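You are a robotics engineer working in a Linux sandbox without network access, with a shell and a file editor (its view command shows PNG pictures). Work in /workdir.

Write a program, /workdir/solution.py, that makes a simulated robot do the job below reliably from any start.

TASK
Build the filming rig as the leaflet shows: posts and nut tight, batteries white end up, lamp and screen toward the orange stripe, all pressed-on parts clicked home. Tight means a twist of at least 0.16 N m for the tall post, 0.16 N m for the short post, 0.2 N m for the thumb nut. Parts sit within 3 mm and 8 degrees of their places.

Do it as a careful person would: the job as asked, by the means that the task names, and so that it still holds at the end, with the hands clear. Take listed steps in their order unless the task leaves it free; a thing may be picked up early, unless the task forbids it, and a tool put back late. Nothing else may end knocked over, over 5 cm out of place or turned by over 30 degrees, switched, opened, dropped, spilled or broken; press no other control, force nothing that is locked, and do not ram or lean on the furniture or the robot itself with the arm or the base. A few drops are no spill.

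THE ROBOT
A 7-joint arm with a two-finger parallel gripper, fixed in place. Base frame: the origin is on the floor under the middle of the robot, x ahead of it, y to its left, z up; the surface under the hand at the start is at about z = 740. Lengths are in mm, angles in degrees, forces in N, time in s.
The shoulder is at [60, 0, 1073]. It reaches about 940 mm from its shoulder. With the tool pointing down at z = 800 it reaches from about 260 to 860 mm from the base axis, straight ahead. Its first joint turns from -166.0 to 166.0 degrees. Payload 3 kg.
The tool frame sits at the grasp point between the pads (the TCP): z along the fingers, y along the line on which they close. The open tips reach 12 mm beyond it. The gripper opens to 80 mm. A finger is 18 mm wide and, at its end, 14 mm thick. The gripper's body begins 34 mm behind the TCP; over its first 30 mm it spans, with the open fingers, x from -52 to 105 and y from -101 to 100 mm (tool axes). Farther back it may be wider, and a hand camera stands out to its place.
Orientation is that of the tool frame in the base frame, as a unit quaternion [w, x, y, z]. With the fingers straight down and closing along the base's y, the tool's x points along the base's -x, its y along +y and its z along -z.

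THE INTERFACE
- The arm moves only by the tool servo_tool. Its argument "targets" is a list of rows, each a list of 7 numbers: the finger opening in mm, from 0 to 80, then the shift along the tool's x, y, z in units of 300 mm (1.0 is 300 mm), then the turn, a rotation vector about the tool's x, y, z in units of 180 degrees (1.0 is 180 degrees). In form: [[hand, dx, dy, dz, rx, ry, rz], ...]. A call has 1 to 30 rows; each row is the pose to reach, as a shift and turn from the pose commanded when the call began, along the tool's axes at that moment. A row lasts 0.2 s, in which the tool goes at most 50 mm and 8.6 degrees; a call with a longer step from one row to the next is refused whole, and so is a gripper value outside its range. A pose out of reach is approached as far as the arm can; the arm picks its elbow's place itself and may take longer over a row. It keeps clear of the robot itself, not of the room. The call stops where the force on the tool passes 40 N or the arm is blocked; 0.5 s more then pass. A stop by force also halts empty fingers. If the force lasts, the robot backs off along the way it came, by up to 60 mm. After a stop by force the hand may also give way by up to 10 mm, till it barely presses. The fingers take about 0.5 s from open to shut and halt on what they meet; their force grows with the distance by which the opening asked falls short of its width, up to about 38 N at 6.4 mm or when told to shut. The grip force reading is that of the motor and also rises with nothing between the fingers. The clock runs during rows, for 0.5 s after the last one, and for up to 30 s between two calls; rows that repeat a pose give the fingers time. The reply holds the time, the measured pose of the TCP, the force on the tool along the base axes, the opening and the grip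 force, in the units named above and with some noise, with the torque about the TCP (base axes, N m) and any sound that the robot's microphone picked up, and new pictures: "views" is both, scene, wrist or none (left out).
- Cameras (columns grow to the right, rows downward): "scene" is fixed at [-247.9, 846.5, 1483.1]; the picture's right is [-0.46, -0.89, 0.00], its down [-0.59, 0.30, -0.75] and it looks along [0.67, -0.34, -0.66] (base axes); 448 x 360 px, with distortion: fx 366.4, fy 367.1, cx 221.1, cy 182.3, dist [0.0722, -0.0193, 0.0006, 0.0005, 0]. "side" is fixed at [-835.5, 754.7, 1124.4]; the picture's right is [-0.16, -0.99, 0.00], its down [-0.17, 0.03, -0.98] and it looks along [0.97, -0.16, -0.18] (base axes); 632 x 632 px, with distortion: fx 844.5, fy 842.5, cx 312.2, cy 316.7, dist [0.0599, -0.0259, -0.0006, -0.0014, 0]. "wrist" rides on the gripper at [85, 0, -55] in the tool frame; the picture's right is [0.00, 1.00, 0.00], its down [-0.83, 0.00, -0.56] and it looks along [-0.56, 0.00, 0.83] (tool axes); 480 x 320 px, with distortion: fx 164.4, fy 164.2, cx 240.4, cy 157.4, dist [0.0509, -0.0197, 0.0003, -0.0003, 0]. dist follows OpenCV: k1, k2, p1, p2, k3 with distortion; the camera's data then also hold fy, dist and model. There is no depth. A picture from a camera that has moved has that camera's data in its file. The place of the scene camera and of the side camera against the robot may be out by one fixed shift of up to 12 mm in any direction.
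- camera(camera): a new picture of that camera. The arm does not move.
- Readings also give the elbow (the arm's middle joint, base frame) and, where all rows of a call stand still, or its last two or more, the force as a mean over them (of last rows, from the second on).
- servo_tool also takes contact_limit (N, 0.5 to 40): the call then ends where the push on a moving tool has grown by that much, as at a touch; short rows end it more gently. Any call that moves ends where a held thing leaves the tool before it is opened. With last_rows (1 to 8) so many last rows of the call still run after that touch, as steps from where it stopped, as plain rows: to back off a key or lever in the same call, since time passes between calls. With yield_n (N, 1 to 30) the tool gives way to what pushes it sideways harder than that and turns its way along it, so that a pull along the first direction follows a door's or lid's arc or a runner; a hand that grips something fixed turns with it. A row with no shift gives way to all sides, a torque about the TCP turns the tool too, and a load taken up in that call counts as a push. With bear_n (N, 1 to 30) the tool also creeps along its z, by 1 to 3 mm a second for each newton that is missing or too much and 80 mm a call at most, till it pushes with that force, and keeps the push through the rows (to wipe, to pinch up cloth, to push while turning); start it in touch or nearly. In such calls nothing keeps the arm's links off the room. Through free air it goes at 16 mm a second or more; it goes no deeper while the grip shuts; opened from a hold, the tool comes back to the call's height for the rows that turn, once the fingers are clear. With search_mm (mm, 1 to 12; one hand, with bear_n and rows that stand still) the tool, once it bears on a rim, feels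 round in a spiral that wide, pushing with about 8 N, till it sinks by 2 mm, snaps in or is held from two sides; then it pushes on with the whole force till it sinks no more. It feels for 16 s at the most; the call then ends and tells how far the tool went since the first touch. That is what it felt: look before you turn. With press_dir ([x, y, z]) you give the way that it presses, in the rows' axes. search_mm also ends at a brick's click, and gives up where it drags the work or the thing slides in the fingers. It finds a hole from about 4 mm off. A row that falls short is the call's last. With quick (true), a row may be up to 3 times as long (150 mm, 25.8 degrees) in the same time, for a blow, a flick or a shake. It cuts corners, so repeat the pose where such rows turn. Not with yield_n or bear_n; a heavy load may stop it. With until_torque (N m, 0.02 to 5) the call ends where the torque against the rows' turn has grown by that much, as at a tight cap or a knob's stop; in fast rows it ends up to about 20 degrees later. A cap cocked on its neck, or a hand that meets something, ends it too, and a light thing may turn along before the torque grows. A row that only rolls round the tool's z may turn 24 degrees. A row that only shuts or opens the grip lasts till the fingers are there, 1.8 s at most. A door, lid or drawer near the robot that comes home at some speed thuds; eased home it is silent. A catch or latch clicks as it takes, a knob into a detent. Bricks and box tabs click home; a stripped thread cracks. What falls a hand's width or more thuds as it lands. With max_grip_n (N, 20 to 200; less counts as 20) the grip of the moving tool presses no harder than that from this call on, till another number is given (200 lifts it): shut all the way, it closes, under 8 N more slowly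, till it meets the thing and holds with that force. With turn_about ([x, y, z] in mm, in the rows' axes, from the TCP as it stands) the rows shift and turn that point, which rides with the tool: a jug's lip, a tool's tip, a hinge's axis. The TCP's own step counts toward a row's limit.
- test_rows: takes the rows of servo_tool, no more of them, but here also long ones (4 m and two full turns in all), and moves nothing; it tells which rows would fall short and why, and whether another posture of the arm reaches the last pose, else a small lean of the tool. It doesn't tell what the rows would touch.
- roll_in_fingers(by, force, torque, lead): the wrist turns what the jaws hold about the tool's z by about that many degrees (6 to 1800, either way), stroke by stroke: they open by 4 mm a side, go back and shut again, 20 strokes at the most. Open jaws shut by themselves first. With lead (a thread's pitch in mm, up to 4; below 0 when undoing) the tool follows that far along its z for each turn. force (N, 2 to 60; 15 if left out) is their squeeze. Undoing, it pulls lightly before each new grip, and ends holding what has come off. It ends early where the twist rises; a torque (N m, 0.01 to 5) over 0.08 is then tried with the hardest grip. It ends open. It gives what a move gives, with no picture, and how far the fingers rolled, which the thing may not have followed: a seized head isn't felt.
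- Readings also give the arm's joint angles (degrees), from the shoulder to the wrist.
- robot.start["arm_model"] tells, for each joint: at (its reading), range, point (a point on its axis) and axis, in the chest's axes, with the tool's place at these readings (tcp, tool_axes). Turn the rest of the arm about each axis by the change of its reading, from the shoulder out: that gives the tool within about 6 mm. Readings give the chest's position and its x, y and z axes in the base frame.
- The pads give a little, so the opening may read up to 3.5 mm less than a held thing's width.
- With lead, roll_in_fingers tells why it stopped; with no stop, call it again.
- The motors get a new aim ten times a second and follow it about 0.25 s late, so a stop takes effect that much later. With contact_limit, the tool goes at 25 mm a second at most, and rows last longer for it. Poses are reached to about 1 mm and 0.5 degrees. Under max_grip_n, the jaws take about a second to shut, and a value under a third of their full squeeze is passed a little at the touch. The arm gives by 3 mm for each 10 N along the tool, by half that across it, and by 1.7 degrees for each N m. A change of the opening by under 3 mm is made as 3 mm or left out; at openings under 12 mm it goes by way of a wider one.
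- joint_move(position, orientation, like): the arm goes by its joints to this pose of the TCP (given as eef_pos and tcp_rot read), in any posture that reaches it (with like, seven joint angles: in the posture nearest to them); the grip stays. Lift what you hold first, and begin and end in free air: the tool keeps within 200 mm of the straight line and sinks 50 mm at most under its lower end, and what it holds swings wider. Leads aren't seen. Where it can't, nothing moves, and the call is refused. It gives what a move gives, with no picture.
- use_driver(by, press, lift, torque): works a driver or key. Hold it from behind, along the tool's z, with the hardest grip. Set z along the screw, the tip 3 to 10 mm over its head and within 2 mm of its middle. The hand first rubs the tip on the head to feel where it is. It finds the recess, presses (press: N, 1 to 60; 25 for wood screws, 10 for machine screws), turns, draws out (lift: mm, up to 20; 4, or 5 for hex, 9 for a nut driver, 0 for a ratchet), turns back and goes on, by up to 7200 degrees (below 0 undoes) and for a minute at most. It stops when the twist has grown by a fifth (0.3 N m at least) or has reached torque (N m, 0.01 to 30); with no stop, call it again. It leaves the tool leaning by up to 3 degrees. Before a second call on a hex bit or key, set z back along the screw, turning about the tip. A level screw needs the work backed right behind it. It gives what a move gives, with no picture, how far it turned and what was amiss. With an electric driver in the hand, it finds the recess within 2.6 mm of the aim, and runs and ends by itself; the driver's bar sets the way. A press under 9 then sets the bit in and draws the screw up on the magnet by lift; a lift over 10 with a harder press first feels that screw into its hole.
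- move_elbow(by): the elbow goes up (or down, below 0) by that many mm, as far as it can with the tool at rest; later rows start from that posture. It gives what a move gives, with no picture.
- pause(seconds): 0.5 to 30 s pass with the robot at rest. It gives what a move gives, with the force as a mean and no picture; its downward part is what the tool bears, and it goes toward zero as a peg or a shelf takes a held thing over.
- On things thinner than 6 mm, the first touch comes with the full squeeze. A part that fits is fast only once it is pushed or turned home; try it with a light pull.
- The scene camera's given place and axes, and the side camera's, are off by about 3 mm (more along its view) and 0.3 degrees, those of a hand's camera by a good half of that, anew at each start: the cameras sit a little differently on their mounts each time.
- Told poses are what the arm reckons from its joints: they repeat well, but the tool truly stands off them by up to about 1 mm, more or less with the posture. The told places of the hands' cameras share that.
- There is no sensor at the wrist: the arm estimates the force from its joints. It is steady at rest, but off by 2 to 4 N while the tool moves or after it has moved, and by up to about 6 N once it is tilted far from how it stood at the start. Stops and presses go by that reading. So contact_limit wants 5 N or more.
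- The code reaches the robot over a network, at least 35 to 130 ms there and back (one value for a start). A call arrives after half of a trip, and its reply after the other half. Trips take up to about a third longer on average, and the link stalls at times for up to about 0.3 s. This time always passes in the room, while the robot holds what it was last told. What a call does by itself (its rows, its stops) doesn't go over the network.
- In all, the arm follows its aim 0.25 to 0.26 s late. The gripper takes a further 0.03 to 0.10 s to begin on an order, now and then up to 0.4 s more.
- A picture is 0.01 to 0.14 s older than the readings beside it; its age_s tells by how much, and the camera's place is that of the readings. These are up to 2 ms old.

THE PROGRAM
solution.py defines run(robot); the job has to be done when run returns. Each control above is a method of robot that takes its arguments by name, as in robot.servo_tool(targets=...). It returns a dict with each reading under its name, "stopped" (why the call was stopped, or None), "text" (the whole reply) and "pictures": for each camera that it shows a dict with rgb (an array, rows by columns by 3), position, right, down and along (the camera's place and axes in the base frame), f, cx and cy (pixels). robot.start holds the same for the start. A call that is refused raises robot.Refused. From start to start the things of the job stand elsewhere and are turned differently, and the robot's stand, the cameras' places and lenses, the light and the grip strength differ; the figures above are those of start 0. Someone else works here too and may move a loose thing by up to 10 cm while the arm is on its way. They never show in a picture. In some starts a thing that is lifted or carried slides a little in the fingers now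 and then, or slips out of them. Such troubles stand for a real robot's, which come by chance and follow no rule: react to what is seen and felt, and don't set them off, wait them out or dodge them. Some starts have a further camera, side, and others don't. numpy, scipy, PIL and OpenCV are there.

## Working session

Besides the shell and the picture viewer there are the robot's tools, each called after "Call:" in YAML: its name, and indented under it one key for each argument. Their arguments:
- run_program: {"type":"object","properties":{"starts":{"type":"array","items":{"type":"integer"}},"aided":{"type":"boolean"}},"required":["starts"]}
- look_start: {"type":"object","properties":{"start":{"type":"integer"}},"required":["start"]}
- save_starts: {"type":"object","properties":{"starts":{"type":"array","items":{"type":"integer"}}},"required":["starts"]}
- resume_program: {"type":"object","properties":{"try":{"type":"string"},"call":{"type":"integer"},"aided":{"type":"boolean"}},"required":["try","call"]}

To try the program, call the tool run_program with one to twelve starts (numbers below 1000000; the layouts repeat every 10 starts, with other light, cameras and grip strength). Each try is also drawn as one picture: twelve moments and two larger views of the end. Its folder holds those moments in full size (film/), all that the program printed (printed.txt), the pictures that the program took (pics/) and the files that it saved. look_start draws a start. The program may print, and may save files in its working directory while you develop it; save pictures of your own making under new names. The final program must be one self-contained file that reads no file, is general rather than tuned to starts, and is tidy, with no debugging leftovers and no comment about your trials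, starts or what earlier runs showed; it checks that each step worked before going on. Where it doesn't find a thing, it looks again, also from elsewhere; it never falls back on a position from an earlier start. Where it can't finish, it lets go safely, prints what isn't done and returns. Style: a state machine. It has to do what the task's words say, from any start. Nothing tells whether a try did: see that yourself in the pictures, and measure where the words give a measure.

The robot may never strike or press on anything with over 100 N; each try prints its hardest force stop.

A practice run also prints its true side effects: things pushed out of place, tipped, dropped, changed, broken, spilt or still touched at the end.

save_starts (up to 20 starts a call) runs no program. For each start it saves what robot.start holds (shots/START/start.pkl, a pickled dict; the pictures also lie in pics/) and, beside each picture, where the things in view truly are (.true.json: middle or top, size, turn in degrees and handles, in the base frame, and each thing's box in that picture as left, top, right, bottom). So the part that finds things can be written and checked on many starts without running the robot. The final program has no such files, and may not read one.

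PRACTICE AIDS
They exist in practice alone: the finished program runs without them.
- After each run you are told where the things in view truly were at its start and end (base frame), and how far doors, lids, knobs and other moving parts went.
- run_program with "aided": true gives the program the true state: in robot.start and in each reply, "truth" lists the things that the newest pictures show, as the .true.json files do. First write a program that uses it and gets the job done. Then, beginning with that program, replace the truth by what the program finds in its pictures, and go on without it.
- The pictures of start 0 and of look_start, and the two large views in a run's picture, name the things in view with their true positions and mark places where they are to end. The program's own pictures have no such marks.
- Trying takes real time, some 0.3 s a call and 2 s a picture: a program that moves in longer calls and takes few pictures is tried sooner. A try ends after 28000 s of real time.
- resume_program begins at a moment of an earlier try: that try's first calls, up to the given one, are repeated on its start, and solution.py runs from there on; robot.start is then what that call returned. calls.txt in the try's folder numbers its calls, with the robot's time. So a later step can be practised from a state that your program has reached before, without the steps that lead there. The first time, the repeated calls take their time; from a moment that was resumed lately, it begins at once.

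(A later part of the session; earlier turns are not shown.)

```bash
cd /workdir; cat src/c_vision.py src/d_search.py
```

```text
# ---------------------------------------------------------------- fitting shapes to pictures

UNMOVED = (0, 0, 0, 0, 0, 0)
TABLE_HEIGHT = 740.0

# For each colour: its hue, its saturation, its brightness against the table's, and how far any grey passes for it.
COLOURS = {"dark": (None, None, (-1, 0.62), 0.45), "grey": (None, (0.03, 1), (0.62, 1.55), 0.3),
           "white": (None, (-1, 0.08), (0.7, 9), 0.3), "steel": (None, None, (0.6, 9), 0.3),
           "paper": (None, (-1, 0.1), (0.55, 9), 0.6), "red": ((-30, 9), (0.42, 2), None, 0),
           "orange": ((12, 30), (0.45, 2), (0.55, 9), 0), "wood": ((5, 31), (0.22, 0.64), (-1, 1.25), 0),
           "amber": ((27, 38), (0.5, 2), None, 0), "gold": ((37, 68), (0.28, 2), None, 0),
           "green": ((100, 148), (0.3, 2), None, 0), "teal": ((150, 198), (0.3, 2), None, 0)}


def within(values, span, softness):
    """How far each value lies in the span, from 0 to 1."""
    if span is None:
        return 1.0
    return np.clip(np.minimum(values - span[0], span[1] - values) / softness + 0.5, 0, 1)


def slants(runs):
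    """Which of eight directions each run in a picture is nearest to."""
    return np.rint(np.arctan2(runs[:, 1], runs[:, 0]) * 8 / np.pi).astype(int) % 8


def gripper_shape(opening):
    half = opening / 2
    fingers = [box(width, sorted((side * (half + inner), side * (half + outer))), height)
               for side in (1, -1) for width, inner, outer, height in ((22, -2, 16, (-10, 14)), (24, 3, 26, (-36, -10)))]
    return Shape(*fingers, box(42, 206, (-110, -33)), spacing=200)


def quaternion_matrix(wxyz):
    return Rotation.from_quat(np.roll(wxyz, -1)).as_matrix()


def tool_pose(reading):
    return pose(reading["eef_pos"], quaternion_matrix(reading["tcp_rot"]))


def colour_cast(rgb):
    """The colour that the pale things in a picture have, of unit brightness."""
    pixels = cv2.GaussianBlur(np.asarray(rgb, np.float32) / 255, (0, 0), 1).reshape(-1, 3)
    pixels, cast = pixels[(pixels.max(1) > 0.35) & (pixels.max(1) < 0.95)], np.ones(3, np.float32)
    for limit in (0.2, 0.15, 0.1):
        pale = pixels[(pixels / cast).min(1) > (1 - limit) * (pixels / cast).max(1)]
        cast = np.median(pale / pale.mean(1, keepdims=True), axis=0) if len(pale) > 500 else cast
    return cast


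class View:
    """A picture with its camera.

    mount corrects the camera's told place and cast its colours; tint is the table's hue and saturation.
    """

    def __init__(self, reading, mount, cast, tint=None, camera="wrist"):
        picture = reading["pictures"][camera]
        axes = np.array([picture["right"], picture["down"], picture["along"]], float).T
        self.told = pose(picture["position"], Rotation.from_matrix(axes).as_matrix())
        self.mount = mount
        self.tool = tool_pose(reading)
        self.lens = np.array([[picture["f"], 0, picture["cx"]], [0, picture.get("fy", picture["f"]), picture["cy"]],
                              [0, 0, 1]])
        self.distortion = np.array(picture.get("dist", np.zeros(5)), float)
        self.light = cv2.GaussianBlur((np.asarray(picture["rgb"], np.float32) / 255 / cast) ** 2, (0, 0), 0.7)
        self.height, self.width = self.light.shape[:2]
        self.blockers = [(gripper_shape(reading["width"]), self.tool)]
        self.tint = tint or self._main_tint()
        self.known = self.known_edges = None

    def _main_tint(self):
        hue, saturation, _ = cv2.split(cv2.cvtColor(np.sqrt(self.light), cv2.COLOR_RGB2HSV))
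        counts, steps = np.histogram(hue, 36, (0, 360), weights=saturation * (saturation > 0.25))
        chosen = (np.abs(wrap(hue - steps[counts.argmax()] - 5)) < 15) & (saturation > 0.25)
        return float(np.median(hue[chosen])), float(np.median(saturation[chosen]))

    @cached_property
    def colours(self):
        """For the table and for each colour, how well each pixel fits it."""
        hue, saturation, value = cv2.split(cv2.cvtColor(np.sqrt(self.light), cv2.COLOR_RGB2HSV))
        tinted = within(wrap(hue - self.tint[0]), (-20, 20), 10)
        table = tinted * within(saturation / self.tint[1], (0.7, 9), 0.25)
        value /= np.median(value[table > 0.5]) if (table > 0.5).sum() > 500 else 0.6
        table *= within(value, (0.45, 9), 0.15)
        grey = np.maximum(within(saturation, (-1, 0.24), 0.1), tinted) * (1 - table)
        fits = {"table": table, "any": 1 - table}
        for name, (hues, saturations, values, leniency) in COLOURS.items():
            fit = within(saturation, saturations, 0.06) * within(value, values, 0.2)
            fits[name] = fit * within(wrap(hue - 120) + 120, hues, 6) if hues else grey * np.maximum(fit, leniency)
        return {name: fit.astype(np.float16) for name, fit in fits.items()}

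    @cached_property
    def ridges(self):
        """For each of eight directions, how clear an edge of that direction runs near each pixel."""
        grey = np.sqrt(self.light) * 255
        gradient = np.stack([cv2.Sobel(grey, -1, *order) / 8 for order in ((1, 0), (0, 1))], axis=-1)
        slopes = [np.linalg.norm(gradient @ np.float32(direction(22.5 * k)[:2]), axis=2) for k in range(8)]
        clarities = [np.clip((slopes[k - 4] - 1.7 * slopes[k] - 1.5) / 5, 0, 1) for k in range(8)]
        return np.array([cv2.GaussianBlur(cv2.dilate(clarity, np.ones((3, 3))), (0, 0), 1) for clarity in clarities])

    @cached_property
    def open_pixels(self):
        """1 where the gripper does not hide the room."""
        columns, rows = np.meshgrid(np.arange(1.5, self.width, 4), np.arange(1.5, self.height, 4))
        (shape, place), = self.blockers
        rays = self.rays(np.c_[columns.ravel(), rows.ravel()]) @ place[:3, :3]
        free = np.isinf(shape.hits(apply(inverse(place), self.camera[:3, 3]), rays).min(1))
        return cv2.resize(free.reshape(rows.shape).astype(np.float32), (self.width, self.height)).astype(np.float16)

    @property
    def camera(self):
        return self.told @ self.mount

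    def pixels(self, seen):
        """The pixels of points given in the camera's frame."""
        x, y = np.clip(seen[:, :2] / np.maximum(seen[:, 2:], 1), -2, 2).T
        k1, k2, p1, p2, k3 = self.distortion
        r = x * x + y * y
        scale = 1 + r * (k1 + r * (k2 + r * k3))
        bent = np.c_[x * scale + 2 * p1 * x * y + p2 * (r + 2 * x * x), y * scale + p1 * (r + 2 * y * y) + 2 * p2 * x * y]
        return bent * np.diag(self.lens)[:2] + self.lens[:2, 2]

    def project(self, points, blockers=(), border=5):
        """The pixels of points in the base frame, and which of them are in sight."""
        camera = self.camera
        seen = apply(inverse(camera), points)
        pixels = self.pixels(seen)
        visible = (seen[:, 2] > 20) & (np.hypot(seen[:, 0], seen[:, 1]) < 1.7 * seen[:, 2])
        visible &= np.all((pixels > border) & (pixels < (self.width - 1 - border, self.height - 1 - border)), axis=1)
        visible[visible] = self.at(self.open_pixels, pixels[visible]) > 0.8
        for shape, place in blockers:
            toward = apply(place, shape.middle) - camera[:3, 3]
            aside = np.linalg.norm(np.cross(unit(points - camera[:3, 3]), toward), axis=1)
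            doubtful = visible & (aside < shape.radius)
            if doubtful.any():
                back = inverse(place)
                visible[doubtful] = ~shape.hides(apply(back, camera[:3, 3]), apply(back, points[doubtful]))
        return pixels, visible

    def cover(self, things):
        """1 at the pixels that these things take up."""
        mask = np.zeros((self.height, self.width), np.uint8)
        for shape, place in things:
            seen = apply(inverse(self.camera) @ place, shape.cloud)
            if (seen[:, 2] > 20).sum() > 2:
                cv2.fillConvexPoly(mask, cv2.convexHull(self.pixels(seen[seen[:, 2] > 20]).astype(np.int32)), 1)
        return mask

    def knowing(self, things):
        """The same view, in which what these things account for is no evidence of anything else."""
        known = np.array([60 * self.cover(thing for thing in things if thing[0] is SHAPES["leaflet"])] * 8)
        for shape, place, others in each_with_others(things, ()):
            points, tangents, clear = shape.outline(apply(inverse(place), self.camera[:3, 3]))
            clear &= self.project(apply(place, points), others)[1]
            ends = [self.pixels(apply(inverse(self.camera) @ place, (points + side * tangents)[clear])) for side in (-4, 4)]
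            for slant, image in enumerate(known):
                alike = np.abs(wrap(slants(ends[1] - ends[0]) - slant, 8)) <= 1
                cv2.polylines(image, np.rint(np.stack(ends, 1)[alike]).astype(np.int32), False, 90, 2)
        view = copy.copy(self)
        view.known, view.known_edges = self.cover(things), known
        return view

    def novelty(self, pixels, runs):
        """How much edges at these pixels and along these runs tell of things that are not known."""
        if self.known is None:
            return 1.0
        return 1 - self.known_edges[slants(runs), *np.rint(pixels).astype(int).T[::-1]] / 100

    def isolation(self, shape, place):
        """The share of the pixels just round a thing that show the table or known things."""
        inner, outer = (cv2.dilate(self.cover([(shape, place)]), np.ones((size, size))) for size in (5, 13))
        ring = (outer > inner) & (self.open_pixels > 0.8)
        return float(np.maximum(self.colours["table"], self.known)[ring].mean(dtype=float)) if ring.any() else 1.0

    def table_share(self, points):
        """How much the picture looks like bare table toward each point."""
        pixels, visible = self.project(points)
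        return visible * self.at(self.colours["table"], pixels * visible[:, None])

    def rays(self, pixels):
        flat = cv2.undistortPoints(np.asarray(pixels, float).reshape(-1, 1, 2), self.lens, self.distortion)
        return unit(np.c_[flat.reshape(-1, 2), np.ones(len(flat))] @ self.camera[:3, :3].T)

    @staticmethod
    def at(image, pixels):
        return image[(pixels[:, 1] + 0.5).astype(int), (pixels[:, 0] + 0.5).astype(int)].astype(np.float32)

    def sample(self, image, pixels, method=cv2.INTER_LINEAR):
        """The image's values at a two-dimensional array of pixels."""
        pixels = pixels.astype(np.float32)
        return cv2.remap(image, pixels[..., 0], pixels[..., 1], method, borderMode=cv2.BORDER_REPLICATE)

    def likeness(self, shape, lie, spots):
        """How well the picture shows the edges and the colours of a shape with the pose lie, shifted to each spot."""
        eye, random = apply(inverse(lie), self.camera[:3, 3] - spots.mean(0)), np.random.default_rng(0)

        def pixels_of(points):
            pixels = self.pixels(apply(inverse(self.camera), np.concatenate(apply(lie, points) + spots[:, None])))
            return np.clip(pixels, 0, (self.width - 1, self.height - 1))

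        points, tangents, clear = shape.outline(eye)
        chosen = random.permutation(np.flatnonzero(clear))[:40]
        starts, ends = pixels_of(points[chosen]), pixels_of(points[chosen] + tangents[chosen])
        edges = self.ridges[slants(ends - starts), *np.rint(starts).astype(int).T[::-1]] * self.novelty(starts, ends - starts)
        points, colours = shape.faces
        clear = ~shape.hides(eye, points, 0.05)
        fits = [self.at(self.colours[colour], pixels_of(random.permutation(points[clear & (colours == colour)])[:10]))
                for colour in set(colours[clear])]
        return edges.reshape(len(spots), -1).mean(1), np.mean([fit.reshape(len(spots), -1).mean(1) for fit in fits], axis=0)

    def match_edges(self, shape, place, reach, blockers=()):
        """Looks, up to reach pixels to each side, for the picture's edge at each visible edge point.

        Gives the points, how the edge moves with each (pixels per mm), the offsets found and their weights.
        """
        camera = self.camera
        points, tangents, clear = shape.outline(apply(inverse(place), camera[:3, 3]))
        points, tangents = apply(place, points[clear]), tangents[clear] @ place[:3, :3].T
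        pixels, visible = self.project(points, blockers)
        if visible.sum() < 3:
            return np.zeros((0, 3)), np.zeros((0, 3)), np.zeros(0), np.zeros((0, 2))
        points, tangents, pixels = points[visible], tangents[visible], pixels[visible]
        back = inverse(camera)
        slopes = np.stack([self.pixels(apply(back, points + 0.1 * axis)) - pixels for axis in (X, Y, Z)], 2) * 10
        along = np.einsum("nij,nj->ni", slopes, tangents)
        density = np.clip(np.linalg.norm(along, axis=1) * shape.spacing / 2, 0, 1)
        along = unit(along)
        across = along[:, ::-1] * (-1, 1)
        steps = np.arange(-reach - 1, reach + 1.01, 0.5)
        line = pixels[:, None] + across[:, None] * steps[:, None]
        profile = np.mean([self.sample(self.light, line + along[:, None] * k, cv2.INTER_CUBIC) for k in (-1, 0, 1)], 0)
        slope = np.linalg.norm(profile[:, 2:] - profile[:, :-2], axis=2)
        contrast = np.linalg.norm(np.sqrt(np.abs(profile[:, 2:])) - np.sqrt(np.abs(profile[:, :-2])), axis=2) * 255
        peaks = (slope[:, 1:-1] >= slope[:, :-2]) & (slope[:, 1:-1] > slope[:, 2:])
        merit = peaks * np.sqrt(contrast[:, 1:-1]) * np.exp(-(steps[2:-2] / reach) ** 2)
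        rows, best = np.arange(len(points)), merit.argmax(1) + 1
        before, top, after = (slope[rows, best + k] for k in (-1, 0, 1))
        offsets = steps[best + 1] + 0.25 * np.clip((before - after) / np.minimum(before - 2 * top + after, -1e-9), -1, 1)
        strength = (merit.max(1) > 0) * np.clip((contrast[rows, best] - 4) / 10, 0, 1) * self.novelty(pixels, along)
        return points, np.einsum("ni,nij->nj", across, slopes), offsets, np.c_[strength * density, density]


def twist_slopes(points, slopes, frame):
    """How far the edges move for a small shift and turn of their points in frame."""
    slopes, points = slopes @ frame[:3, :3], apply(inverse(frame), points)
    return np.c_[slopes, np.radians(np.cross(points, slopes))]


def robust_solve(slopes, offsets, weights, freedom, start, scale):
    """Least squares that ignores outliers, with a prior of width freedom about -start."""
    prior = np.diag(1 / np.maximum(freedom, 1e-5) ** 2)
    step = np.zeros(len(freedom))
    for round_ in range(6):
        trusted = weights / (1 + ((offsets - slopes @ step) / (scale * (3 if round_ == 0 else 1))) ** 2)
        normal = slopes.T @ (slopes * trusted[:, None]) + prior
        step = np.linalg.solve(normal, slopes.T @ (trusted * offsets) - prior @ start)
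    return step


@dataclass
class Fit:
    motion: np.ndarray  # takes the assumed places to the fitted ones
    support: float  # the share of the visible edges that the pictures confirm
    seen: float  # how many edge points were in sight
    colour: float  # how well the faces show their colours

    @property
    def evidence(self):
        return self.support * self.colour * min(self.seen / 15, 1)


def each_with_others(things, blockers):
    return [(shape, place, [*blockers, *things[:k], *things[k + 1:]]) for k, (shape, place) in enumerate(things)]


def fit_things(things, views, frame, freedom, blockers=(), reaches=(5, 3, 2, 1.5)):
    """Moves things, a list of (shape, place), as one body until their edges lie on those of the pictures.

    freedom is how far they may be off in the shifts and turns of frame.
    """
    total, freedom = np.zeros(6), np.array(freedom, float)
    for reach in reaches:
        moved = frame @ twist(total)
        standing = [(shape, moved @ inverse(frame) @ place) for shape, place in things]
        matches = [view.match_edges(shape, place, reach, others)
                   for view in views for shape, place, others in each_with_others(standing, blockers)]
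        points, slopes, offsets, weights = (np.concatenate(column) for column in zip(*matches))
        if not weights[:, 1].any():
            return Fit(np.eye(4), 0, 0, 0)
        slopes = twist_slopes(points, slopes, pose(moved[:3, 3], frame[:3, :3]))
        step = robust_solve(slopes, offsets, weights[:, 0], freedom, total, 0.3 * reach)
        total += step
    confirmed, seen = weights[np.abs(offsets - slopes @ step) < 0.8, 0].sum(), weights[:, 1].sum()
    return Fit(frame @ twist(total) @ inverse(frame), confirmed / seen, seen, colour_match(standing, views, blockers))


def best_fit(things, views, frame, freedom, blockers, starts, reaches=(3, 2, 1.5)):
    """The best of the fits that begin at these shifts and turns of frame."""
    fits = []
    for start in starts:
        motion = frame @ twist(np.array(start, float)) @ inverse(frame)
        fit = fit_things([(shape, motion @ place) for shape, place in things], views, motion @ frame, freedom, blockers, reaches)
        fits.append(replace(fit, motion=fit.motion @ motion))
    return max(fits, key=lambda fit: fit.evidence)


def colour_match(things, views, blockers=(), colour=None):
    """How well the pictures show the things' own colours, or the given one, on their faces; from 0 to 1."""
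    found = {}
    for view, (shape, place, others) in itertools.product(views, each_with_others(things, blockers)):
        points, colours = shape.faces
        pixels, visible = view.project(apply(place, points), others)
        visible[visible] = ~shape.hides(apply(inverse(place), view.camera[:3, 3]), points[visible], 0.05)
        for own in set(colours[visible]) - {"any"}:
            found.setdefault(own, []).extend(view.at(view.colours[colour or own], pixels[visible & (colours == own)]))
    weights = np.sqrt([len(fits) for fits in found.values()])
    return float(np.average([np.mean(fits) for fits in found.values()], weights=weights)) if found else 0.0


def calibrate(views, things, blockers=()):
    """Finds the camera's true mount and the table's height along with the places of things that stand on it.

    things is a list of (shape, place). The views get the mount; it is returned with the new places.
    """
    freedom = np.r_[3, 3, 3, 0.25, 0.25, 0.25, 10, np.tile((10, 10, 10), len(things))]
    total, told = np.zeros(len(freedom)), views[0].mount
    for reach in (5, 4, 3, 2, 1.5, 1.5, None):
        mount = told @ twist(total[:6])
        places = [shifted(upright(*place[:3, 3], yaw) @ pose(rotation=place[:3, :3]), (x, y, total[6]))
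                  for (_, place), (x, y, yaw) in zip(things, total[7:].reshape(-1, 3))]
        for view in views:
            view.mount = mount
        if reach is None:
            return mount, places
        rows, standing = [], [(shape, place) for (shape, _), place in zip(things, places)]
        for view, (k, (shape, place, others)) in itertools.product(views, enumerate(each_with_others(standing, blockers))):
            points, slopes, offsets, weights = view.match_edges(shape, place, reach, others)
            own, row = twist_slopes(points, slopes, pose(place[:3, 3])), np.zeros((len(points), len(freedom)))
            row[:, :6], row[:, 6] = -twist_slopes(points, slopes, view.camera), own[:, 2]
            row[:, 7 + 3 * k:10 + 3 * k] = own[:, (0, 1, 5)]
            rows.append((row, offsets, weights[:, 0]))
        total += robust_solve(*(np.concatenate(column) for column in zip(*rows)), freedom, total, 0.3 * reach)


# ---------------------------------------------------------------- searching the table


class Volume:
    """The colours that several pictures show, on average, at the cells of a grid above a part of the table.

    The pixels of known things count as showing no colour.
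    """
    STEPS, LAYERS = np.array([4.0, 4.0, 6.0]), 18

    def __init__(self, views, known, low, high, table, wanted):
        self.origin = np.array([low[0], low[1], table])
        self.size = tuple((np.subtract(high, low)[:2] // self.STEPS[:2] + 1).astype(int))
        self.floor = self.origin + np.indices((*self.size, 1)).reshape(3, -1).T * self.STEPS
        self.wanted = wanted(self.floor)
        columns = np.flatnonzero(self.wanted)
        names = list(views[0].colours)
        means = np.zeros((len(names), self.LAYERS, len(self.floor)), np.float16)
        covers = [view.cover(known) for view in views]
        for layer in range(self.LAYERS):
            cells = self.floor[columns] + Z * (2 + layer * self.STEPS[2])
            sums, weights = np.zeros((len(names), len(cells))), np.full(len(cells), 0.1)
            for view, cover in zip(views, covers):
                pixels, visible = view.project(cells, border=1)
                pixels = pixels[visible]
                weight = np.minimum(250 / np.linalg.norm(cells[visible] - view.camera[:3, 3], axis=1), 1) ** 2
                new = 1 - view.at(cover, pixels)
                sums[:, visible] += np.array([view.at(view.colours[name], pixels) for name in names]) * weight * new
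                weights[visible] += weight * (0.3 + 0.7 * new)
            means[:, layer, columns] = sums / weights
        self.colours = dict(zip(names, means.reshape(len(names), self.LAYERS, *self.size)))

    def _add(self, scores, colour, patterns, weight):
        """Adds, for each pattern of offsets and each cell of the floor, the mean of a colour at those offsets."""
        cells = np.rint((patterns - 2 * Z) / self.STEPS).astype(int)
        margin = np.abs(cells[..., :2]).max()
        padded = np.pad(np.float32(self.colours[colour]), ((0, 0), (margin, margin), (margin, margin)))
        padded *= weight / patterns.shape[1]
        for score, offsets in zip(scores, cells + (margin, margin, 0)):
            for x, y, layer in offsets:
                score += padded[np.clip(layer, 0, self.LAYERS - 1), x:x + self.size[0], y:y + self.size[1]]

    def likely_places(self, shape, rest, yaws):
        """The places on the table where the shape's colours best fill its edges and end at them, best first."""
        rows, colours = shape.edges
        point, outward = rows[:, 0], rows[:, 2] + rows[:, 3]
        inner = apply(rest, point - np.minimum(2.5, shape.halves.min(0)) * outward)
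        outer = apply(rest, point + 6 * outward)
        usable = (outer[:, 2] < self.STEPS[2] * (self.LAYERS - 1)) & np.any(rows[:, 2] != rows[:, 3], axis=1)
        shares = {colour: count ** 0.5 for colour, count in Counter(colours[usable]).items() if colour != "any"}
        scores = np.zeros((len(yaws), *self.size), np.float32)
        for (colour, share), (side, sign) in itertools.product(shares.items(), ((inner, 1), (outer, -0.8))):
            chosen = np.random.default_rng(0).permutation(side[usable & (colours == colour)])[:70]
            patterns = np.array([chosen @ turn(Z, yaw).T for yaw in yaws])
            self._add(scores, colour, patterns, sign * share / sum(shares.values()))
        scores[:, ~self.wanted.reshape(self.size)] = -1
        while scores.max() > 0.03:
            k, x, y = np.unravel_index(scores.argmax(), scores.shape)
            yield upright(*(self.origin + (x, y, 0) * self.STEPS), yaws[k]) @ rest
            alike = np.abs(wrap(np.array(yaws) - yaws[k])) < 50
            scores[alike, max(x - 6, 0):x + 7, max(y - 6, 0):y + 7] = -1


def likely_lies(shape, lies, spots, views):
    """The places at which the pictures show most of the shape's edges, best first.

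    Each of the lies is tried with the middle of the shape's body over each of the spots.
    """
    lies = [shifted(lie, -apply(lie, shape.middles[0]) * (1, 1, 0)) for lie in lies]
    edges, colours = np.mean([[view.likeness(shape, lie, spots) for lie in lies] for view in views], axis=0).transpose(1, 0, 2)
    scores = edges * colours
    while scores.max() > 0:
        k, spot = np.unravel_index(scores.argmax(), scores.shape)
        yield shifted(lies[k], spots[spot])
        alike = [np.trace(lie[:3, :3].T @ lies[k][:3, :3]) > 2.6 for lie in lies]
        scores[np.ix_(alike, np.linalg.norm(spots - spots[spot], axis=1) < 15)] = 0
```

```bash
cd /workdir; cat src/e_arm.py src/f_bench.py
```

```text
# ---------------------------------------------------------------- the arm

UPPER_ARM, FOREARM, WRIST_OFFSET, WRIST_TO_TCP = 326.6, 392.8, 88.0, 207.0
LEAD = 1.15  # how far the threads advance in a turn
ROLL_RANGE = (-106, 196)  # the heading, counted from the way out from the shoulder, that the last joint allows


class Trouble(Exception):
    """A step did not work."""


class OutOfReach(Trouble):
    """The arm could not take a pose."""


def attitude(tool):
    """Splits the tool's orientation into a heading and a swing (a level rotation vector) away from straight down."""
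    axis = np.cross(-Z, tool[:3, 2])
    swing = unit(axis) * np.degrees(np.arctan2(np.linalg.norm(axis), -tool[2, 2]))
    return yaw_of(turn(swing, -1) @ tool[:3, :3] @ DOWN), swing


def line(start, goal, step=40.0, turn_step=8.0, count=None):
    """Poses on the straight way from start to goal."""
    spin = Rotation.from_matrix(goal[:3, :3] @ start[:3, :3].T).as_rotvec(degrees=True)
    count = count or max(1, int(np.ceil(max(distance(start, goal) / step, np.linalg.norm(spin) / turn_step))))
    return [pose(start[:3, 3] + (goal[:3, 3] - start[:3, 3]) * k / count, turn(spin, k / count) @ start[:3, :3])
            for k in range(1, count + 1)]


def backed(tool, length):
    """The pose drawn back along the fingers."""
    return tool @ pose((0, 0, -length))


def raised(matrix, height):
    return shifted(matrix, Z * height)


class Arm:
    """Moves the robot by poses in the base frame and keeps its newest reading."""

    def __init__(self, robot):
        self.robot = robot
        self.reading = robot.start
        self.aim = self.tool
        self.opening = min(80.0, robot.start["width"])
        self.shoulder = np.array(robot.start["chest position"]) + np.array(robot.start["chest axes"])[0] * 60
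        self.snaps = 0

    @property
    def tool(self):
        return tool_pose(self.reading)

    @property
    def width(self):
        return self.reading["width"]

    @property
    def force(self):
        return np.array(self.reading.get("mean force", self.reading["contact_force"]), float)

    def bearing(self, point):
        return angle_of(np.asarray(point)[:2] - self.shoulder[:2])

    def radius(self, point):
        return float(np.hypot(*(np.asarray(point)[:2] - self.shoulder[:2])))

    def roll(self, tool):
        return wrap(attitude(tool)[0] - self.bearing(tool[:3, 3]) - 45) + 45

    def wrist(self, tool):
        flange = tool[:3, 3] - WRIST_TO_TCP * tool[:3, 2]
        home = self.shoulder - flange
        return flange + WRIST_OFFSET * unit(home - (home @ tool[:3, 2]) * tool[:3, 2])

    def spare_reach(self, tool):
        """How much farther the arm could stretch at this pose; below zero if it cannot take it."""
        stretch = np.linalg.norm(self.wrist(tool) - self.shoulder)
        roll, sideways = self.roll(tool), abs(attitude(tool)[1] @ direction(self.bearing(tool[:3, 3])))
        spare_roll = min(roll - ROLL_RANGE[0], ROLL_RANGE[1] - roll) - max(sideways - 15, 0)
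        return min(UPPER_ARM + FOREARM - stretch, stretch - 270, 3 * spare_roll)

    def spare_upright(self, point):
        """How much farther the arm could stretch with the hand pointing down at this point."""
        rise = point[2] + WRIST_TO_TCP - self.shoulder[2]
        return UPPER_ARM + FOREARM - np.hypot(self.radius(point) - WRIST_OFFSET, rise)

    def sweep(self, start, goal):
        """Poses from start to goal, round the shoulder, that roll the way the last joint allows."""
        first, last = (np.r_[self.radius(t[:3, 3]), self.bearing(t[:3, 3]), t[2, 3], self.roll(t),
                             turn(Z, -self.bearing(t[:3, 3])) @ attitude(t)[1]] for t in (start, goal))
        change = last - first
        turning = abs(change[1] + change[3]) + np.linalg.norm(change[4:]) + abs(change[1]) * np.linalg.norm(last[4:]) / 57
        count = max(1, int(np.ceil(max(distance(start, goal) / 35, turning / 7.5))))
        poses = []
        for k in range(1, count + 1):
            radius, bearing, height, roll, *swing = first + change * k / count
            position = np.r_[(self.shoulder + direction(bearing) * radius)[:2], height]
            poses.append(pose(position, turn(Z, bearing) @ turn(swing, 1) @ turn(Z, roll) @ DOWN))
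        return poses

    def within_reach(self, tool):
        """The pose, drawn in toward the shoulder if the arm is too short for it."""
        excess = np.linalg.norm(self.wrist(tool) - self.shoulder) - (UPPER_ARM + FOREARM - 3)
        return shifted(tool, -direction(self.bearing(tool[:3, 3])) * max(1.1 * excess, 0))

    def call(self, name, **arguments):
        self.reading = getattr(self.robot, name)(**arguments)
        self.reading.get("heard") and log("HEARD", self.reading["heard"])  #dev
        self.snaps += any(sound in str(self.reading.get("heard")) for sound in ("snap", "click"))
        return self.reading["stopped"]

    def follow(self, poses, opening=None, **options):
        """Goes through the poses; gives the reason if it was stopped."""
        if opening is not None:
            self.opening = float(np.clip(opening, 0, 80))
        steps = [step for start, goal in zip([self.aim, *poses], poses) for step in line(start, goal, 45, 8.3)]
        while steps:
            relative = [inverse(self.aim) @ step for step in steps[:30]]
            spins = Rotation.from_matrix([r[:3, :3] for r in relative]).as_rotvec() / np.pi
            count = next((k for k, spin in enumerate(spins) if np.linalg.norm(spin) > 0.9), len(spins))
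            rows = [[self.opening, *(r[:3, 3] / 300).tolist(), *s.tolist()] for r, s in zip(relative[:count], spins)]
            stopped = self.call("servo_tool", targets=rows, **options)
            if not stopped and "out of reach" in self.reading["text"]:
                stopped = "out of reach"
            if stopped or "bear_n" in options:
                self.aim = self.tool
                return stopped
            self.aim, steps = steps[count - 1], steps[count:]
        return None

    def fly(self, poses, opening=None):
        """Goes through free air, where the measured pose also corrects the reckoned aim."""
        stopped = self.follow([*poses, poses[-1]], opening)
        if stopped:
            raise (OutOfReach if stopped == "out of reach" else Trouble)("the arm was stopped on its way: " + stopped)
        self.aim = line(self.aim, self.tool, count=2)[0]

    def settle(self, goal):
        """Comes to a pose in free air as closely as the readings tell."""
        for _ in range(4):
            self.fly(line(self.aim, goal, 8))
            if distance(self.tool, goal) < 0.3:
                break

    def creep(self, goal, step=3.0):
        """Goes slowly to goal or until it meets something; gives the distance that is left."""
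        for _ in range(4):
            before = self.tool
            stopped = self.follow(line(self.aim, goal, step), contact_limit=7)
            if not stopped or distance(before, self.tool) < 2:
                break
        return distance(self.tool, goal)

    def hold(self, rows=1, opening=None, **options):
        return self.follow([self.aim] * rows, opening, **options)

    def shut(self, force):
        self.hold(1, 0, max_grip_n=force)

    def search(self, width):
        """Bears down lightly and feels round for the way in."""
        self.hold(5, bear_n=8, search_mm=width, press_dir=(self.aim[:3, :3].T @ -Z).tolist())

    def wind(self, degrees, force, torque):
        """One stroke of screwing down, which leaves the fingers open; tells whether the twist rose to torque."""
        stopped = self.call("roll_in_fingers", by=float(degrees), force=force, torque=torque, lead=LEAD)
        self.aim, self.opening = self.tool, min(self.width, 80)
        if "hold nothing" in str(stopped):
            raise Trouble("there was nothing to screw down")
        return "twist" in str(stopped)


# ---------------------------------------------------------------- what is known of the bench

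NEAR = 25.0  # gaps wider than this do not matter


@lru_cache(None)
def hand_shape(opening):
    """The fingers, the gripper's body, the camera and the wrist, in the tool's frame."""
    half = opening / 2
    fingers = [box(width, sorted((side * half, side * (half + thickness))), height) for side in (1, -1)
               for width, thickness, height in ((18, 14, (-8, 12)), (20, 19, (-22, -8)), (21, 25, (-34, -22)))]
    body = box(42, 204, (-70, -34)), box(64, 204, (-110, -70)), box((-53, -20), 34, (-84, -44))
    camera = box((77, 109), 28, (-86, -48)), box((20, 56), 12, (-106, -79)), box((56, 78), 12, (-94, -70))
    wrist = rod(90, (-265, -108)), box((0, 72), (-72, 0), (-148, -108))
    return Shape(*fingers, *body, *camera, *wrist, spacing=200)


WRIST = Shape(box(125, 125, (-65, 100)), spacing=200)  # the room that the joints above the hand take up


def lowest(shape, place):
    return (shape.corners @ place[2, :3]).min() + place[2, 3]


def gap_between(shape, places, other, other_place):
    """The narrowest gap between a shape at these places and another one, as far as it is under NEAR."""
    between = np.linalg.inv(places) @ other_place
    middles = between[:, :3, :3] @ other.middle + between[:, :3, 3]
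    between = between[shape.gap(middles) < other.radius + NEAR]
    gap = NEAR
    for solid, points, poses in ((other, shape.tips, np.linalg.inv(between)), (shape, other.cloud, between)):
        x, y, z = inside = np.hstack(poses[:, :3, :3] @ points.T + poses[:, :3, 3:]) if len(poses) else np.zeros((3, 0))
        low, high = solid.low - gap, solid.high + gap
        near = (x > low[0]) & (x < high[0]) & (y > low[1]) & (y < high[1]) & (z > low[2]) & (z < high[2])
        gap = solid.gap(inside.T[near]).min(initial=gap)
    return gap


def depth_in(sides, points):
    """How far each point lies inside a convex outline, seen from above."""
    return -(points[:, :2] @ sides[:, :2].T + sides[:, 2]).max(1)


class Bench:
    """The table, the room round it, and the places of the things."""
    CELL, SPAN = 6, 200

    def __init__(self, shoulder):
        self.shoulder = shoulder
        self.table = TABLE_HEIGHT
        self.places = {}
        self.bases = dict.fromkeys(IN_BLOCK, "block")  # what each thing sits in or on, if not the table
        self.missing = {name: {name: np.eye(4)} for name in LOOSE}  # each with the poses of all that it carries
        self.missing["block"].update(IN_BLOCK)
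        self.last_seen = {}  # for the missing parts that may have fallen
        self.cells = (np.indices((2 * self.SPAN, 2 * self.SPAN, 1)).reshape(3, -1).T - (self.SPAN, self.SPAN, 0)) * self.CELL
        self.bare = np.zeros((2 * self.SPAN, 2 * self.SPAN), np.uint8)
        self.rim = self.walls = None

    def note(self, view):
        """Marks where the picture shows bare table. The room is taken to hold that and the way to the shoulder."""
        bare = view.table_share(self.cells + Z * self.table).reshape(self.bare.shape) > 0.7
        self.bare |= cv2.morphologyEx(bare.astype(np.uint8), cv2.MORPH_OPEN, np.ones((3, 3)))
        count, labels, sizes, _ = cv2.connectedComponentsWithStats(self.bare)
        if count > 1:
            table = self.cells[labels.ravel() == 1 + sizes[1:, cv2.CC_STAT_AREA].argmax(), :2]
            corners = cv2.convexHull(np.float32(table))[:, 0]
            self.rim, self.walls = (ConvexHull(points).equations for points in (corners, [*corners, self.shoulder[:2]]))

    def is_bare(self, points):
        x, y = np.clip(np.rint(points[:, :2] / self.CELL).astype(int) + self.SPAN, 0, 2 * self.SPAN - 1).T
        return self.bare[x, y] > 0

    def is_open(self, points):
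        """Which points lie over the part of the table that the job can be on: not behind the leaflet or far off."""
        inside = (depth_in(self.rim, points) > 12) & (np.abs(np.hypot(*(points - self.shoulder)[:, :2].T) - 620) < 380)
        if "leaflet" in self.places:
            x, y, _ = apply(inverse(self.places["leaflet"]), points).T
            inside &= (y < 0) | (np.abs(x) > SHAPES["leaflet"].high[0] + 12)
        return inside

    def surface(self, points):
        """The points, moved up or down onto the table or onto what stands there."""
        sky = points.mean(0) + 1e5 * Z
        rays = np.c_[points[:, :2], np.full(len(points), self.table)] - sky
        shares = [shape.hits(apply(inverse(place), sky), rays @ place[:3, :3]).min(1) for shape, place in self.others(["leaflet"])]
        return sky + rays * np.min([np.ones(len(points)), *shares], axis=0)[:, None]

    def stands(self, name):
        """Whether a thing stands upright on the table or sits in its base."""
        place = self.places[name]
        return tilt_of(place) < 45 if name in self.bases else tilt_of(place) < 1 and place[2, 3] < self.table + 3

    def group(self, name):
        """The thing and all that it carries."""
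        return [name, *(member for rider, base in self.bases.items() if base == name for member in self.group(rider))]

    def root(self, name):
        return self.root(self.bases[name]) if name in self.bases else name

    def things(self, names):
        return [(SHAPES[name], self.places[name]) for name in names]

    def others(self, names):
        return self.things(name for name in self.places if name not in names)

    def put(self, name, place, base=None):
        self.forget(name)
        self.places[name] = place
        if base:
            self.bases[name] = base

    def forget(self, name):
        self.places.pop(name, None)
        self.bases.pop(name, None)

    def lose(self, name):
        back = inverse(self.places[name])
        self.missing[name] = {member: back @ self.places.pop(member) for member in self.group(name)}

    def mislay(self, name, spot):
        self.forget(name)
        self.last_seen[name] = spot
        self.missing[name] = {name: np.eye(4)}

    def regain(self, name, place):
        self.last_seen.pop(name, None)
        self.places.update({member: place @ inside for member, inside in self.missing.pop(name).items()})

    def move(self, name, motion):
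        for member in self.group(name):
            self.places[member] = motion @ self.places[member]

    def seat(self, name):
        return self.places[STEPS[name].base] @ pose(STEPS[name].seat)

    def holders(self, name):
        """The places in which other things can hold a part, each with that thing."""
        homes = {STEPS[name].base: pose(STEPS[name].seat), "block": IN_BLOCK.get(name)}
        return [(base, self.places[base] @ home) for base, home in homes.items() if base in self.places and home is not None]

    def gaps(self, shape, places, ignore=()):
        """The narrowest gap that a shape at these places leaves to each thing near it, and to the walls."""
        gaps = {"wall": min(depth_in(self.walls, apply(place, shape.corners)).min() for place in places)}
        middles = np.array([apply(place, shape.middle) for place in places])
        for name, own_place in self.places.items():
            apart = np.linalg.norm(middles - apply(own_place, SHAPES[name].middle), axis=1).min()
            if name not in ignore and apart < shape.radius + SHAPES[name].radius + NEAR:
                gaps[name] = gap_between(shape, places, SHAPES[name], own_place)
        return gaps

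    def hand_gaps(self, tools, opening, ignore=()):
        hand = hand_shape(round(opening))
        return {**self.gaps(hand, tools, ignore), "table": min(lowest(hand, tool) for tool in tools) - self.table}


# ---------------------------------------------------------------- moving about

CAMERA = np.array([85.0, 0, -55])  # the hand camera's place in the tool's frame
SIGHT = np.array([-0.5, 0, 0.866])  # a line of sight from it that passes clear of the fingers


class Pilot:
    """Takes the hand, and what it holds, from place to place over the things on the bench."""
    MARGIN = 16

    def __init__(self, arm, bench):
        self.arm, self.bench = arm, bench
        self.load = None  # the name of the held part and its pose in the tool's frame

    def clearance(self, tools, opening):
        gaps = self.bench.hand_gaps(tools, opening)
        gaps["wall"] += self.MARGIN
        if self.load:
            name, held = self.load
            places = [tool @ held for tool in tools]
            gaps["load"] = min(self.bench.gaps(SHAPES[name], places).values())
            gaps["table"] = min(gaps["table"], *(lowest(SHAPES[name], place) - self.bench.table for place in places))
        gaps["wrist"] = min(self.bench.gaps(WRIST, [pose(self.arm.wrist(tool)) for tool in tools]).values()) + self.MARGIN
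        return min(gaps.values())

    def route(self, goal, opening):
        """Straight up, across at the lowest clear height, and straight down; None if no height is clear."""
        arm, start = self.arm, self.arm.aim
        for height in np.arange(min(start[2, 3], goal[2, 3]), self.bench.table + 420, 15):
            first, last = (arm.within_reach(raised(tool, max(height - tool[2, 3], 0))) for tool in (start, goal))
            across = [arm.within_reach(tool) for tool in arm.sweep(first, last)]
            if all(self.clearance([tool], opening) >= self.MARGIN for tool in (first, *across)):
                return [*line(start, first, 30), first, *across, last, *line(last, goal, 20)]
        return None

    def travel(self, goal, opening=None):
        route = self.route(goal, max(opening or 0, self.arm.width))
        if not route:
            raise Trouble("no clear way was found")
        self.arm.fly(route, opening)

    def viewpoints(self, target, size, count, ignore=()):
        """Poses that show a thing of this size from different sides."""
        bearing, blockers = self.arm.bearing(target), self.bench.others(ignore)
        options = itertools.product((0, 45, -45, 85, -85, 135, 180), (0, 18, 35), (1, 1.3, 1.7, 2.3))
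        chosen = {}
        for roll, lean, scale in sorted(options, key=lambda o: abs(o[0]) / 150 + o[1] / 40 + o[2]):
            tool = tool_at(target, bearing + roll, lean) @ pose(-CAMERA - SIGHT * scale * max(125, 1.2 * size))
            eye = apply(tool, CAMERA)
            if (all(abs(roll - taken) > 40 for taken in chosen) and self.arm.spare_reach(tool) > 8
                    and not any(shape.hides(*np.split(apply(inverse(place), [eye, target]), 2))[0] for shape, place in blockers)
                    and self.clearance([tool], 80) >= self.MARGIN):
                chosen[roll] = tool
                if len(chosen) == count:
                    break
        return sorted(chosen.values(), key=lambda tool: abs(self.arm.roll(tool) - self.arm.roll(self.arm.aim)))
```

```bash
cd /workdir; cat src/g_finder.py
```

```text
# ---------------------------------------------------------------- finding things

CONVINCING, FAINT = 0.23, 0.13  # the evidence needed for a thing at a new place, and at its known place
YAW_STEPS = {"plate": 4, "leaflet": 6, "block": 10, "lamp": 10, "cradle": 10}


class Finder:
    """Keeps the bench's places true with the cameras."""

    def __init__(self, arm, bench, pilot):
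        self.arm, self.bench, self.pilot = arm, bench, pilot
        self.mount = np.eye(4)
        self.cast = colour_cast(arm.reading["pictures"]["wrist"]["rgb"])
        scene = View(arm.reading, self.mount, colour_cast(arm.reading["pictures"]["scene"]["rgb"]), camera="scene")
        self.tint = scene.tint
        bench.note(scene)
        self.bearing = self._bearing_of_job(scene)

    def _bearing_of_job(self, scene):
        """The way from the shoulder to the orange and wooden things that the fixed camera sees."""
        cells = self.bench.cells + Z * (self.bench.table + 10)
        pixels, visible = scene.project(cells)
        visible &= (depth_in(self.bench.rim, cells) > 0) & (np.linalg.norm(cells - self.arm.shoulder, axis=1) < 1050)
        weights = scene.at(scene.colours["orange"], pixels[visible]) + 1e-4
        return self.arm.bearing(np.average(cells[visible], axis=0, weights=weights))

    def look(self):
        reading = {**self.arm.reading, **self.arm.robot.camera(camera="wrist")}
        view = View(reading, self.mount, self.cast, self.tint)
        saw(reading, view)  #dev
        if not self.pilot.load:
            self.bench.note(view)
        return view

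    def look_from(self, tools):
        views = []
        for tool in tools:
            if self.pilot.route(tool, 80):
                with contextlib.suppress(OutOfReach):
                    self.pilot.travel(tool, 80)
                views.append(self.look())
        return views

    def stations(self, radius, height, sides, roll=0):
        """Poses on an arc round the shoulder, as far as they are free."""
        tools = [tool_at((*(self.arm.shoulder + direction(self.bearing + side) * radius)[:2], self.bench.table + height),
                         self.bearing + side + roll) for side in sides]
        return [tool for tool in tools if self.pilot.clearance([tool], 80) > 20]

    def overview(self, turned=0):
        return (self.look_from(self.stations(400, 340, (turned - 20, turned, turned + 20)))
                + self.look_from(self.stations(520, 340, (turned - 12, turned + 12)))
                + self.look_from(self.stations(560, 250, np.arange(30, -31, -15) + turned)))

    def far_views(self, turned=0):
        return (self.look_from(self.stations(750, 250, np.array((-30, -15, 0, 15)) + turned, 80))
                + self.look_from(self.stations(750, 250, np.array((15, 30)) + turned, -80)))

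    def survey(self):
        """Finds all things, and the camera's true mount from how the pictures agree on them."""
        views = [self.look()]
        for tool in self.stations(520, 340, (0, -10, 10, -20, 20))[:1]:
            self.arm.fly(self.arm.sweep(self.arm.aim, tool))
        for turned in (0, 40, -40):
            views = views[-10:] + self.overview(turned)
            self.search(("plate", "leaflet"), views)
            if "plate" in self.bench.places and "leaflet" in self.bench.places:
                break
        else:
            raise Trouble("the plate and the leaflet were not found")
        plate = self.bench.places["plate"]
        self.bearing = self.arm.bearing(plate[:3, 3])
        views += self.far_views()
        round_plate = [tool_at(apply(plate, spot), self.bearing + roll, lean) for spot, roll, lean in (
            ((70, -40, 190), -70, 10), ((60, -60, 165), 0, 15), ((-60, -70, 165), -20, 25), ((-80, -40, 190), 40, 0),
            ((0, -50, 180), 95, 10), ((0, -20, 210), 165, 0))]
        close = self.look_from([self.arm.within_reach(tool) for tool in round_plate if self.pilot.clearance([tool], 80) > 20])
        self.calibrate(["plate"], close, views)
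        self.search(LOOSE, views + close)
        self.calibrate([name for name in LOOSE if name in self.bench.places and name != "leaflet"], views + close)

    def calibrate(self, names, views, others=()):
        before = self.bench.places[names[0]][2, 3]
        self.mount, places = calibrate(views, self.bench.things(names), self.bench.others(names))
        rise = places[0][2, 3] - before
        self.bench.table += rise
        for name in [name for name in self.bench.places if name not in self.bench.bases]:
            motion = places[names.index(name)] @ inverse(self.bench.places[name]) if name in names else pose(Z * rise)
            self.bench.move(name, motion)
        for view in others:
            view.mount = self.mount
        log("mount", self.mount[:3, 3].round(2), "table %.2f" % self.bench.table)  #dev

    def search(self, names, views, middle=None, radius=620):
        """Searches the pictures for those of the things that are missing, within radius of middle."""
        bench = self.bench
        if middle is None:
            middle = self.arm.shoulder + direction(self.bearing) * 680
        views = [view.knowing(bench.others([])) for view in views]
        volume = Volume(views, bench.others(["leaflet"]), middle - radius, middle + radius, bench.table,
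                        lambda cells: bench.is_open(cells) & (np.hypot(*(cells - middle)[:, :2].T) < radius))
        for name in [name for name in names if name in bench.missing]:
            yaws = [0] if name in ROUND else range(0, 360, YAW_STEPS.get(name, 15))
            places = volume.likely_places(SHAPES[name], LEANING if name == "leaflet" else np.eye(4), yaws)
            places = (place for place in itertools.islice(places, 150) if self.has_room(name, place, 12))
            judged = []
            while len(judged) in (0, 12, 24) and all(evidence < 1.7 * CONVINCING for evidence, _ in judged):
                judged += [self.judge(name, place, views) for place in itertools.islice(places, 12)] or [(0, np.eye(4))]
            evidence, place = max(judged, key=lambda pair: pair[0])
            if 0 < evidence < 2 * CONVINCING:
                nudged = [self.judge(name, shifted(place, 5 * direction(side)), views) for side in range(0, 360, 90)]
                evidence, place = max([(evidence, place), *nudged], key=lambda pair: pair[0])
            log("search", name, "%.2f:" % evidence + " ".join("%.2f" % e for e, _ in judged), off(name, place))  #dev
            if evidence > CONVINCING:
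                bench.regain(name, place)

    def judge(self, name, place, views, tipping=0):
        """Fits a missing thing near place; gives the evidence for it and the fitted place."""
        things = [(SHAPES[member], place @ inside) for member, inside in self.bench.missing[name].items()]
        views = sorted(views, key=lambda view: distance(view.camera, place))[:6]
        freedom = (15, 15, tipping / 2, tipping, tipping, 0 if name in ROUND and abs(place[2, 2]) > 0.9 else 15)
        pivot = pose(apply(place, SHAPES[name].middle))
        fit = fit_things(things, views, pivot, freedom, self.bench.others([]), (7, 5, 3, 2, 1.5))
        return fit.evidence * self.has_room(name, fit.motion @ place, 4), fit.motion @ place

    def best_lie(self, name, views, middle, radius):
        """The evidence, place and base of the pose near middle that best explains the pictures of a fallen part."""
        bench, shape = self.bench, SHAPES[name]
        if len(views) < 2:
            return 0, np.eye(4), None
        views = [view.knowing(bench.others([])) for view in views]
        offsets = np.array(list(itertools.product(np.arange(-radius, radius + 1, 4.5), repeat=2)))
        spots = bench.surface(middle + np.c_[offsets, np.zeros(len(offsets))][np.hypot(*offsets.T) <= radius])
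        spots = spots[bench.is_open(spots)]
        found = [(0, np.eye(4), None)]
        for rest in rests(name):
            top = apply(rest, shape.middles[0])[2] + np.abs(rest[2, :3]) @ shape.halves[0]
            taken = sum(view.table_share(spots + top * Z) > 0.7 for view in views) < len(views) - 1
            yaws = [0] if name in ROUND and abs(rest[2, 2]) > 0.9 else range(0, 360, 12)
            places = likely_lies(shape, [upright(yaw=yaw) @ rest for yaw in yaws], spots[taken], views) if taken.any() else ()
            places = (place for place in itertools.islice(places, 40) if self.has_room(name, place, 8))
            for place in itertools.islice(places, 4):
                level, leaning = self.judge(name, place, views), self.judge(name, place, views, 12)
                found.append((*(leaning if leaning[0] > 1.15 * level[0] + 0.03 else level), None))
        for base, home in bench.holders(name):
            if np.hypot(*(home[:3, 3] - middle)[:2]) < radius + 30:
                fit = self.fit_in_holder(name, home, base, views, bench.others([]), 30)
                found.append((1.1 * fit.evidence, fit.motion @ home, base))
        found = [(evidence * np.mean([view.isolation(shape, place) for view in views]), place, base)
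                 for evidence, place, base in found]
        log("lie", name, len(spots), "(%d %d r%d)" % (*middle[:2], radius), " ".join("%.2f" % e for e, _, _ in found[1:]), lie_off(name, *max(found, key=lambda option: option[0])))  #dev
        return max(found, key=lambda option: option[0])

    def examine(self, name, place, earlier=0):
        """Finds from near by just how a part lies that is about at place; tells whether it is there.

        earlier is the evidence that other pictures have given for that place.
        """
        bench, shape = self.bench, SHAPES[name]
        for _ in range(3):
            middle = apply(place, shape.middle)
            bench.put(name, place)
            views = self.look_from(self.pilot.viewpoints(middle, shape.radius + 70, 4, [name]))
            bench.mislay(name, middle)
            evidence, place, base = self.best_lie(name, views, middle, 25 + shape.radius / 2)
            if evidence > FAINT and np.linalg.norm(apply(place, shape.middle) - middle) < 5:
                evidence = max(evidence, (evidence + earlier) / 2)
            if evidence < FAINT or np.linalg.norm(apply(place, shape.middle) - middle) < 20:
                break
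        if evidence > CONVINCING:
            bench.regain(name, place)
            bench.put(name, place, base)
        return evidence > CONVINCING

    def seek(self, name, start):
        """Goes over the table, outward from start, until it finds a part that may lie in any way."""
        bench = self.bench
        tiles = start + np.array([(x + y % 2 / 2, y * 0.87, 0) for x in range(-6, 7) for y in range(-6, 7)]) * 210
        tiles = [tile for tile in tiles if bench.is_open(tile + 50 * np.array([X, -X, Y, -Y])).any()]
        for tile in sorted(tiles, key=lambda tile: np.linalg.norm(tile - start))[:14]:
            views = self.look_from(self.pilot.viewpoints(bench.surface(tile[None])[0] + 20 * Z, 190, 4))
            evidence, place, _ = self.best_lie(name, views, tile, 135)
            if evidence > FAINT and self.examine(name, place, evidence):
                return
        bench.mislay(name, start + np.r_[np.random.default_rng().uniform(-60, 60, 2), 0])

    def has_room(self, name, place, overlap):
        """Whether the thing could stand there, given how far it may seem to overlap with others."""
        points = apply(place, SHAPES[name].cloud[::3])
        return points[:, 2].min() > self.bench.table - overlap and all(
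            shape.gap(apply(inverse(other), points)).min() > -min(overlap, 0.7 * shape.halves.min(1).max())
            for shape, other in self.bench.others(["leaflet"]) if shape.radius > 0.55 * SHAPES[name].radius)

    @staticmethod
    def fit_in_holder(name, place, base, views, blockers, play=0):
        """Fits a part that may stick above its seat, or lean and slide by play in its slot in the block."""
        starts, freedom = [(0, 0, z, 0, 0, 0) for z in (0, 6, 12)], (1.5, 1.5, 4, 2, 2, 0 if name in ROUND else 3)
        if name in IN_SLOTS and base == "block":
            starts = [(x, 0, 0, tilt, 0, 0) for x in range(-play, play + 1, 6) for tilt in (0, -2, 2, -4, 4, -6, 6)]
            freedom = (3, 0.5, 0, 1, 0, 0.5)
        return best_fit([(SHAPES[name], place)], views, place, freedom, blockers, starts)

    def refit(self, name, views, slack=5.0):
        """Corrects the place of a thing and of all that it carries; tells whether the pictures show it there."""
        bench, group, place = self.bench, self.bench.group(name), self.bench.places[name]
        blockers = bench.others(group)
        if self.pilot.load:
            blockers.append((SHAPES[self.pilot.load[0]], views[-1].tool @ self.pilot.load[1]))
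        if name in IN_SLOTS and name in bench.bases:
            fit = self.fit_in_holder(name, place, bench.bases[name], views, blockers, 6 * int(slack // 6))
        else:
            freedom = (slack, slack, 0, 0, 0, 0 if name in ROUND and abs(place[2, 2]) > 0.9 else slack)
            starts = [UNMOVED, (0, 0, 0, 0, 0, 180)] if name == "clamp" and bench.stands(name) else [UNMOVED]
            fit = max((best_fit(bench.things(group), views, upright(*place[:3, 3]), freedom, blockers, starts, reaches)
                       for reaches in ((2, 2, 1.5), (4, 3, 2, 1.5), (8, 5, 3, 2, 1.5))[:3 if slack > 4 else 2]),
                      key=lambda fit: fit.evidence)
        log("refit", name, told(fit, bench.places[name]), off(name, fit.motion @ bench.places[name]))  #dev
        if fit.evidence > FAINT:
            bench.move(name, fit.motion)
        return fit.evidence > FAINT

    def views_of(self, name, count=2):
        shape, place = SHAPES[name], self.bench.places[name]
        target = apply(place, (*shape.middle[:2], 0.8 * shape.high[2]))
        return self.look_from(self.pilot.viewpoints(target, shape.radius, count, self.bench.group(name)))

    def locate(self, name):
        """Looks at a thing on the table from two sides, and farther round if it is not where it was."""
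        views, last = self.views_of(name), self.bench.places[name][:3, 3]
        if not self.refit(name, views):
            self.bench.lose(name)
            views += self.look_from(self.pilot.viewpoints(last + 30 * Z, 200, 3))
            self.search([name], views, last, 170 + SHAPES[name].radius)
        if name in self.bench.missing and name in STEPS:
            self.bench.mislay(name, last)

    def hunt(self):
        """Looks for what is missing: near where it was last seen, then over the whole table."""
        bench, turned = self.bench, np.random.default_rng().uniform(-8, 8)
        for name, spot in list(bench.last_seen.items()):
            self.seek(name, spot)
        if bench.missing:
            self.search(LOOSE, self.overview(turned) + self.far_views(turned))
        for name in [name for name in bench.missing if name in STEPS and name not in bench.last_seen]:
            self.seek(name, self.arm.shoulder + direction(self.bearing) * 680)

    def vanished(self, view):
        """The things on the table at whose places the picture shows bare table."""
        bench, gone = self.bench, []
        for name in [name for name in bench.places if name not in bench.bases and name != "leaflet"]:
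            group, place = bench.group(name), bench.places[name]
            if distance(place, view.camera) < 400 and view.project(place[None, :3, 3], border=15)[1][0]:
                bare = colour_match(bench.things(group), [view], bench.others(group), "table")
                bare > 0.3 and log("bare", name, "%.2f" % bare, off(name, bench.places[name]))  #dev
                gone += [name] if bare > 0.6 else []
        return gone

    def follow_slide(self, view):
        """Corrects the held part's pose if the picture shows that it has slid in the fingers."""
        name, held = self.pilot.load
        shape, place, down = SHAPES[name], view.tool @ held, -view.tool[2, :3] * (1, 0, 1)
        fit = best_fit([(shape, place)], [view], view.tool, (1, 0.7, 2, 0.3, 0.5, 0.3), (),
                       [(*down * drop, 0, 0, 0) for drop in range(0, 25, 2)])
        unmoved = best_fit([(shape, place)], [view], view.tool, (1, 0.7, 0.5, 0.3, 0.5, 0.3), (), [UNMOVED])
        log("held", name, told(fit, place, view.tool), "s0 %.2f c0 %.2f" % (unmoved.support, unmoved.colour), "w%.1f" % self.arm.width, off(name, place), off(name, fit.motion @ place))  #dev
        if fit.seen > 35 and fit.support > max(0.33, unmoved.support + 0.17) and distance(fit.motion @ place, place) > 1.5:
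            log("SLID", name, off(name, fit.motion @ place))  #dev
            self.pilot.load = name, inverse(view.tool) @ fit.motion @ place
```

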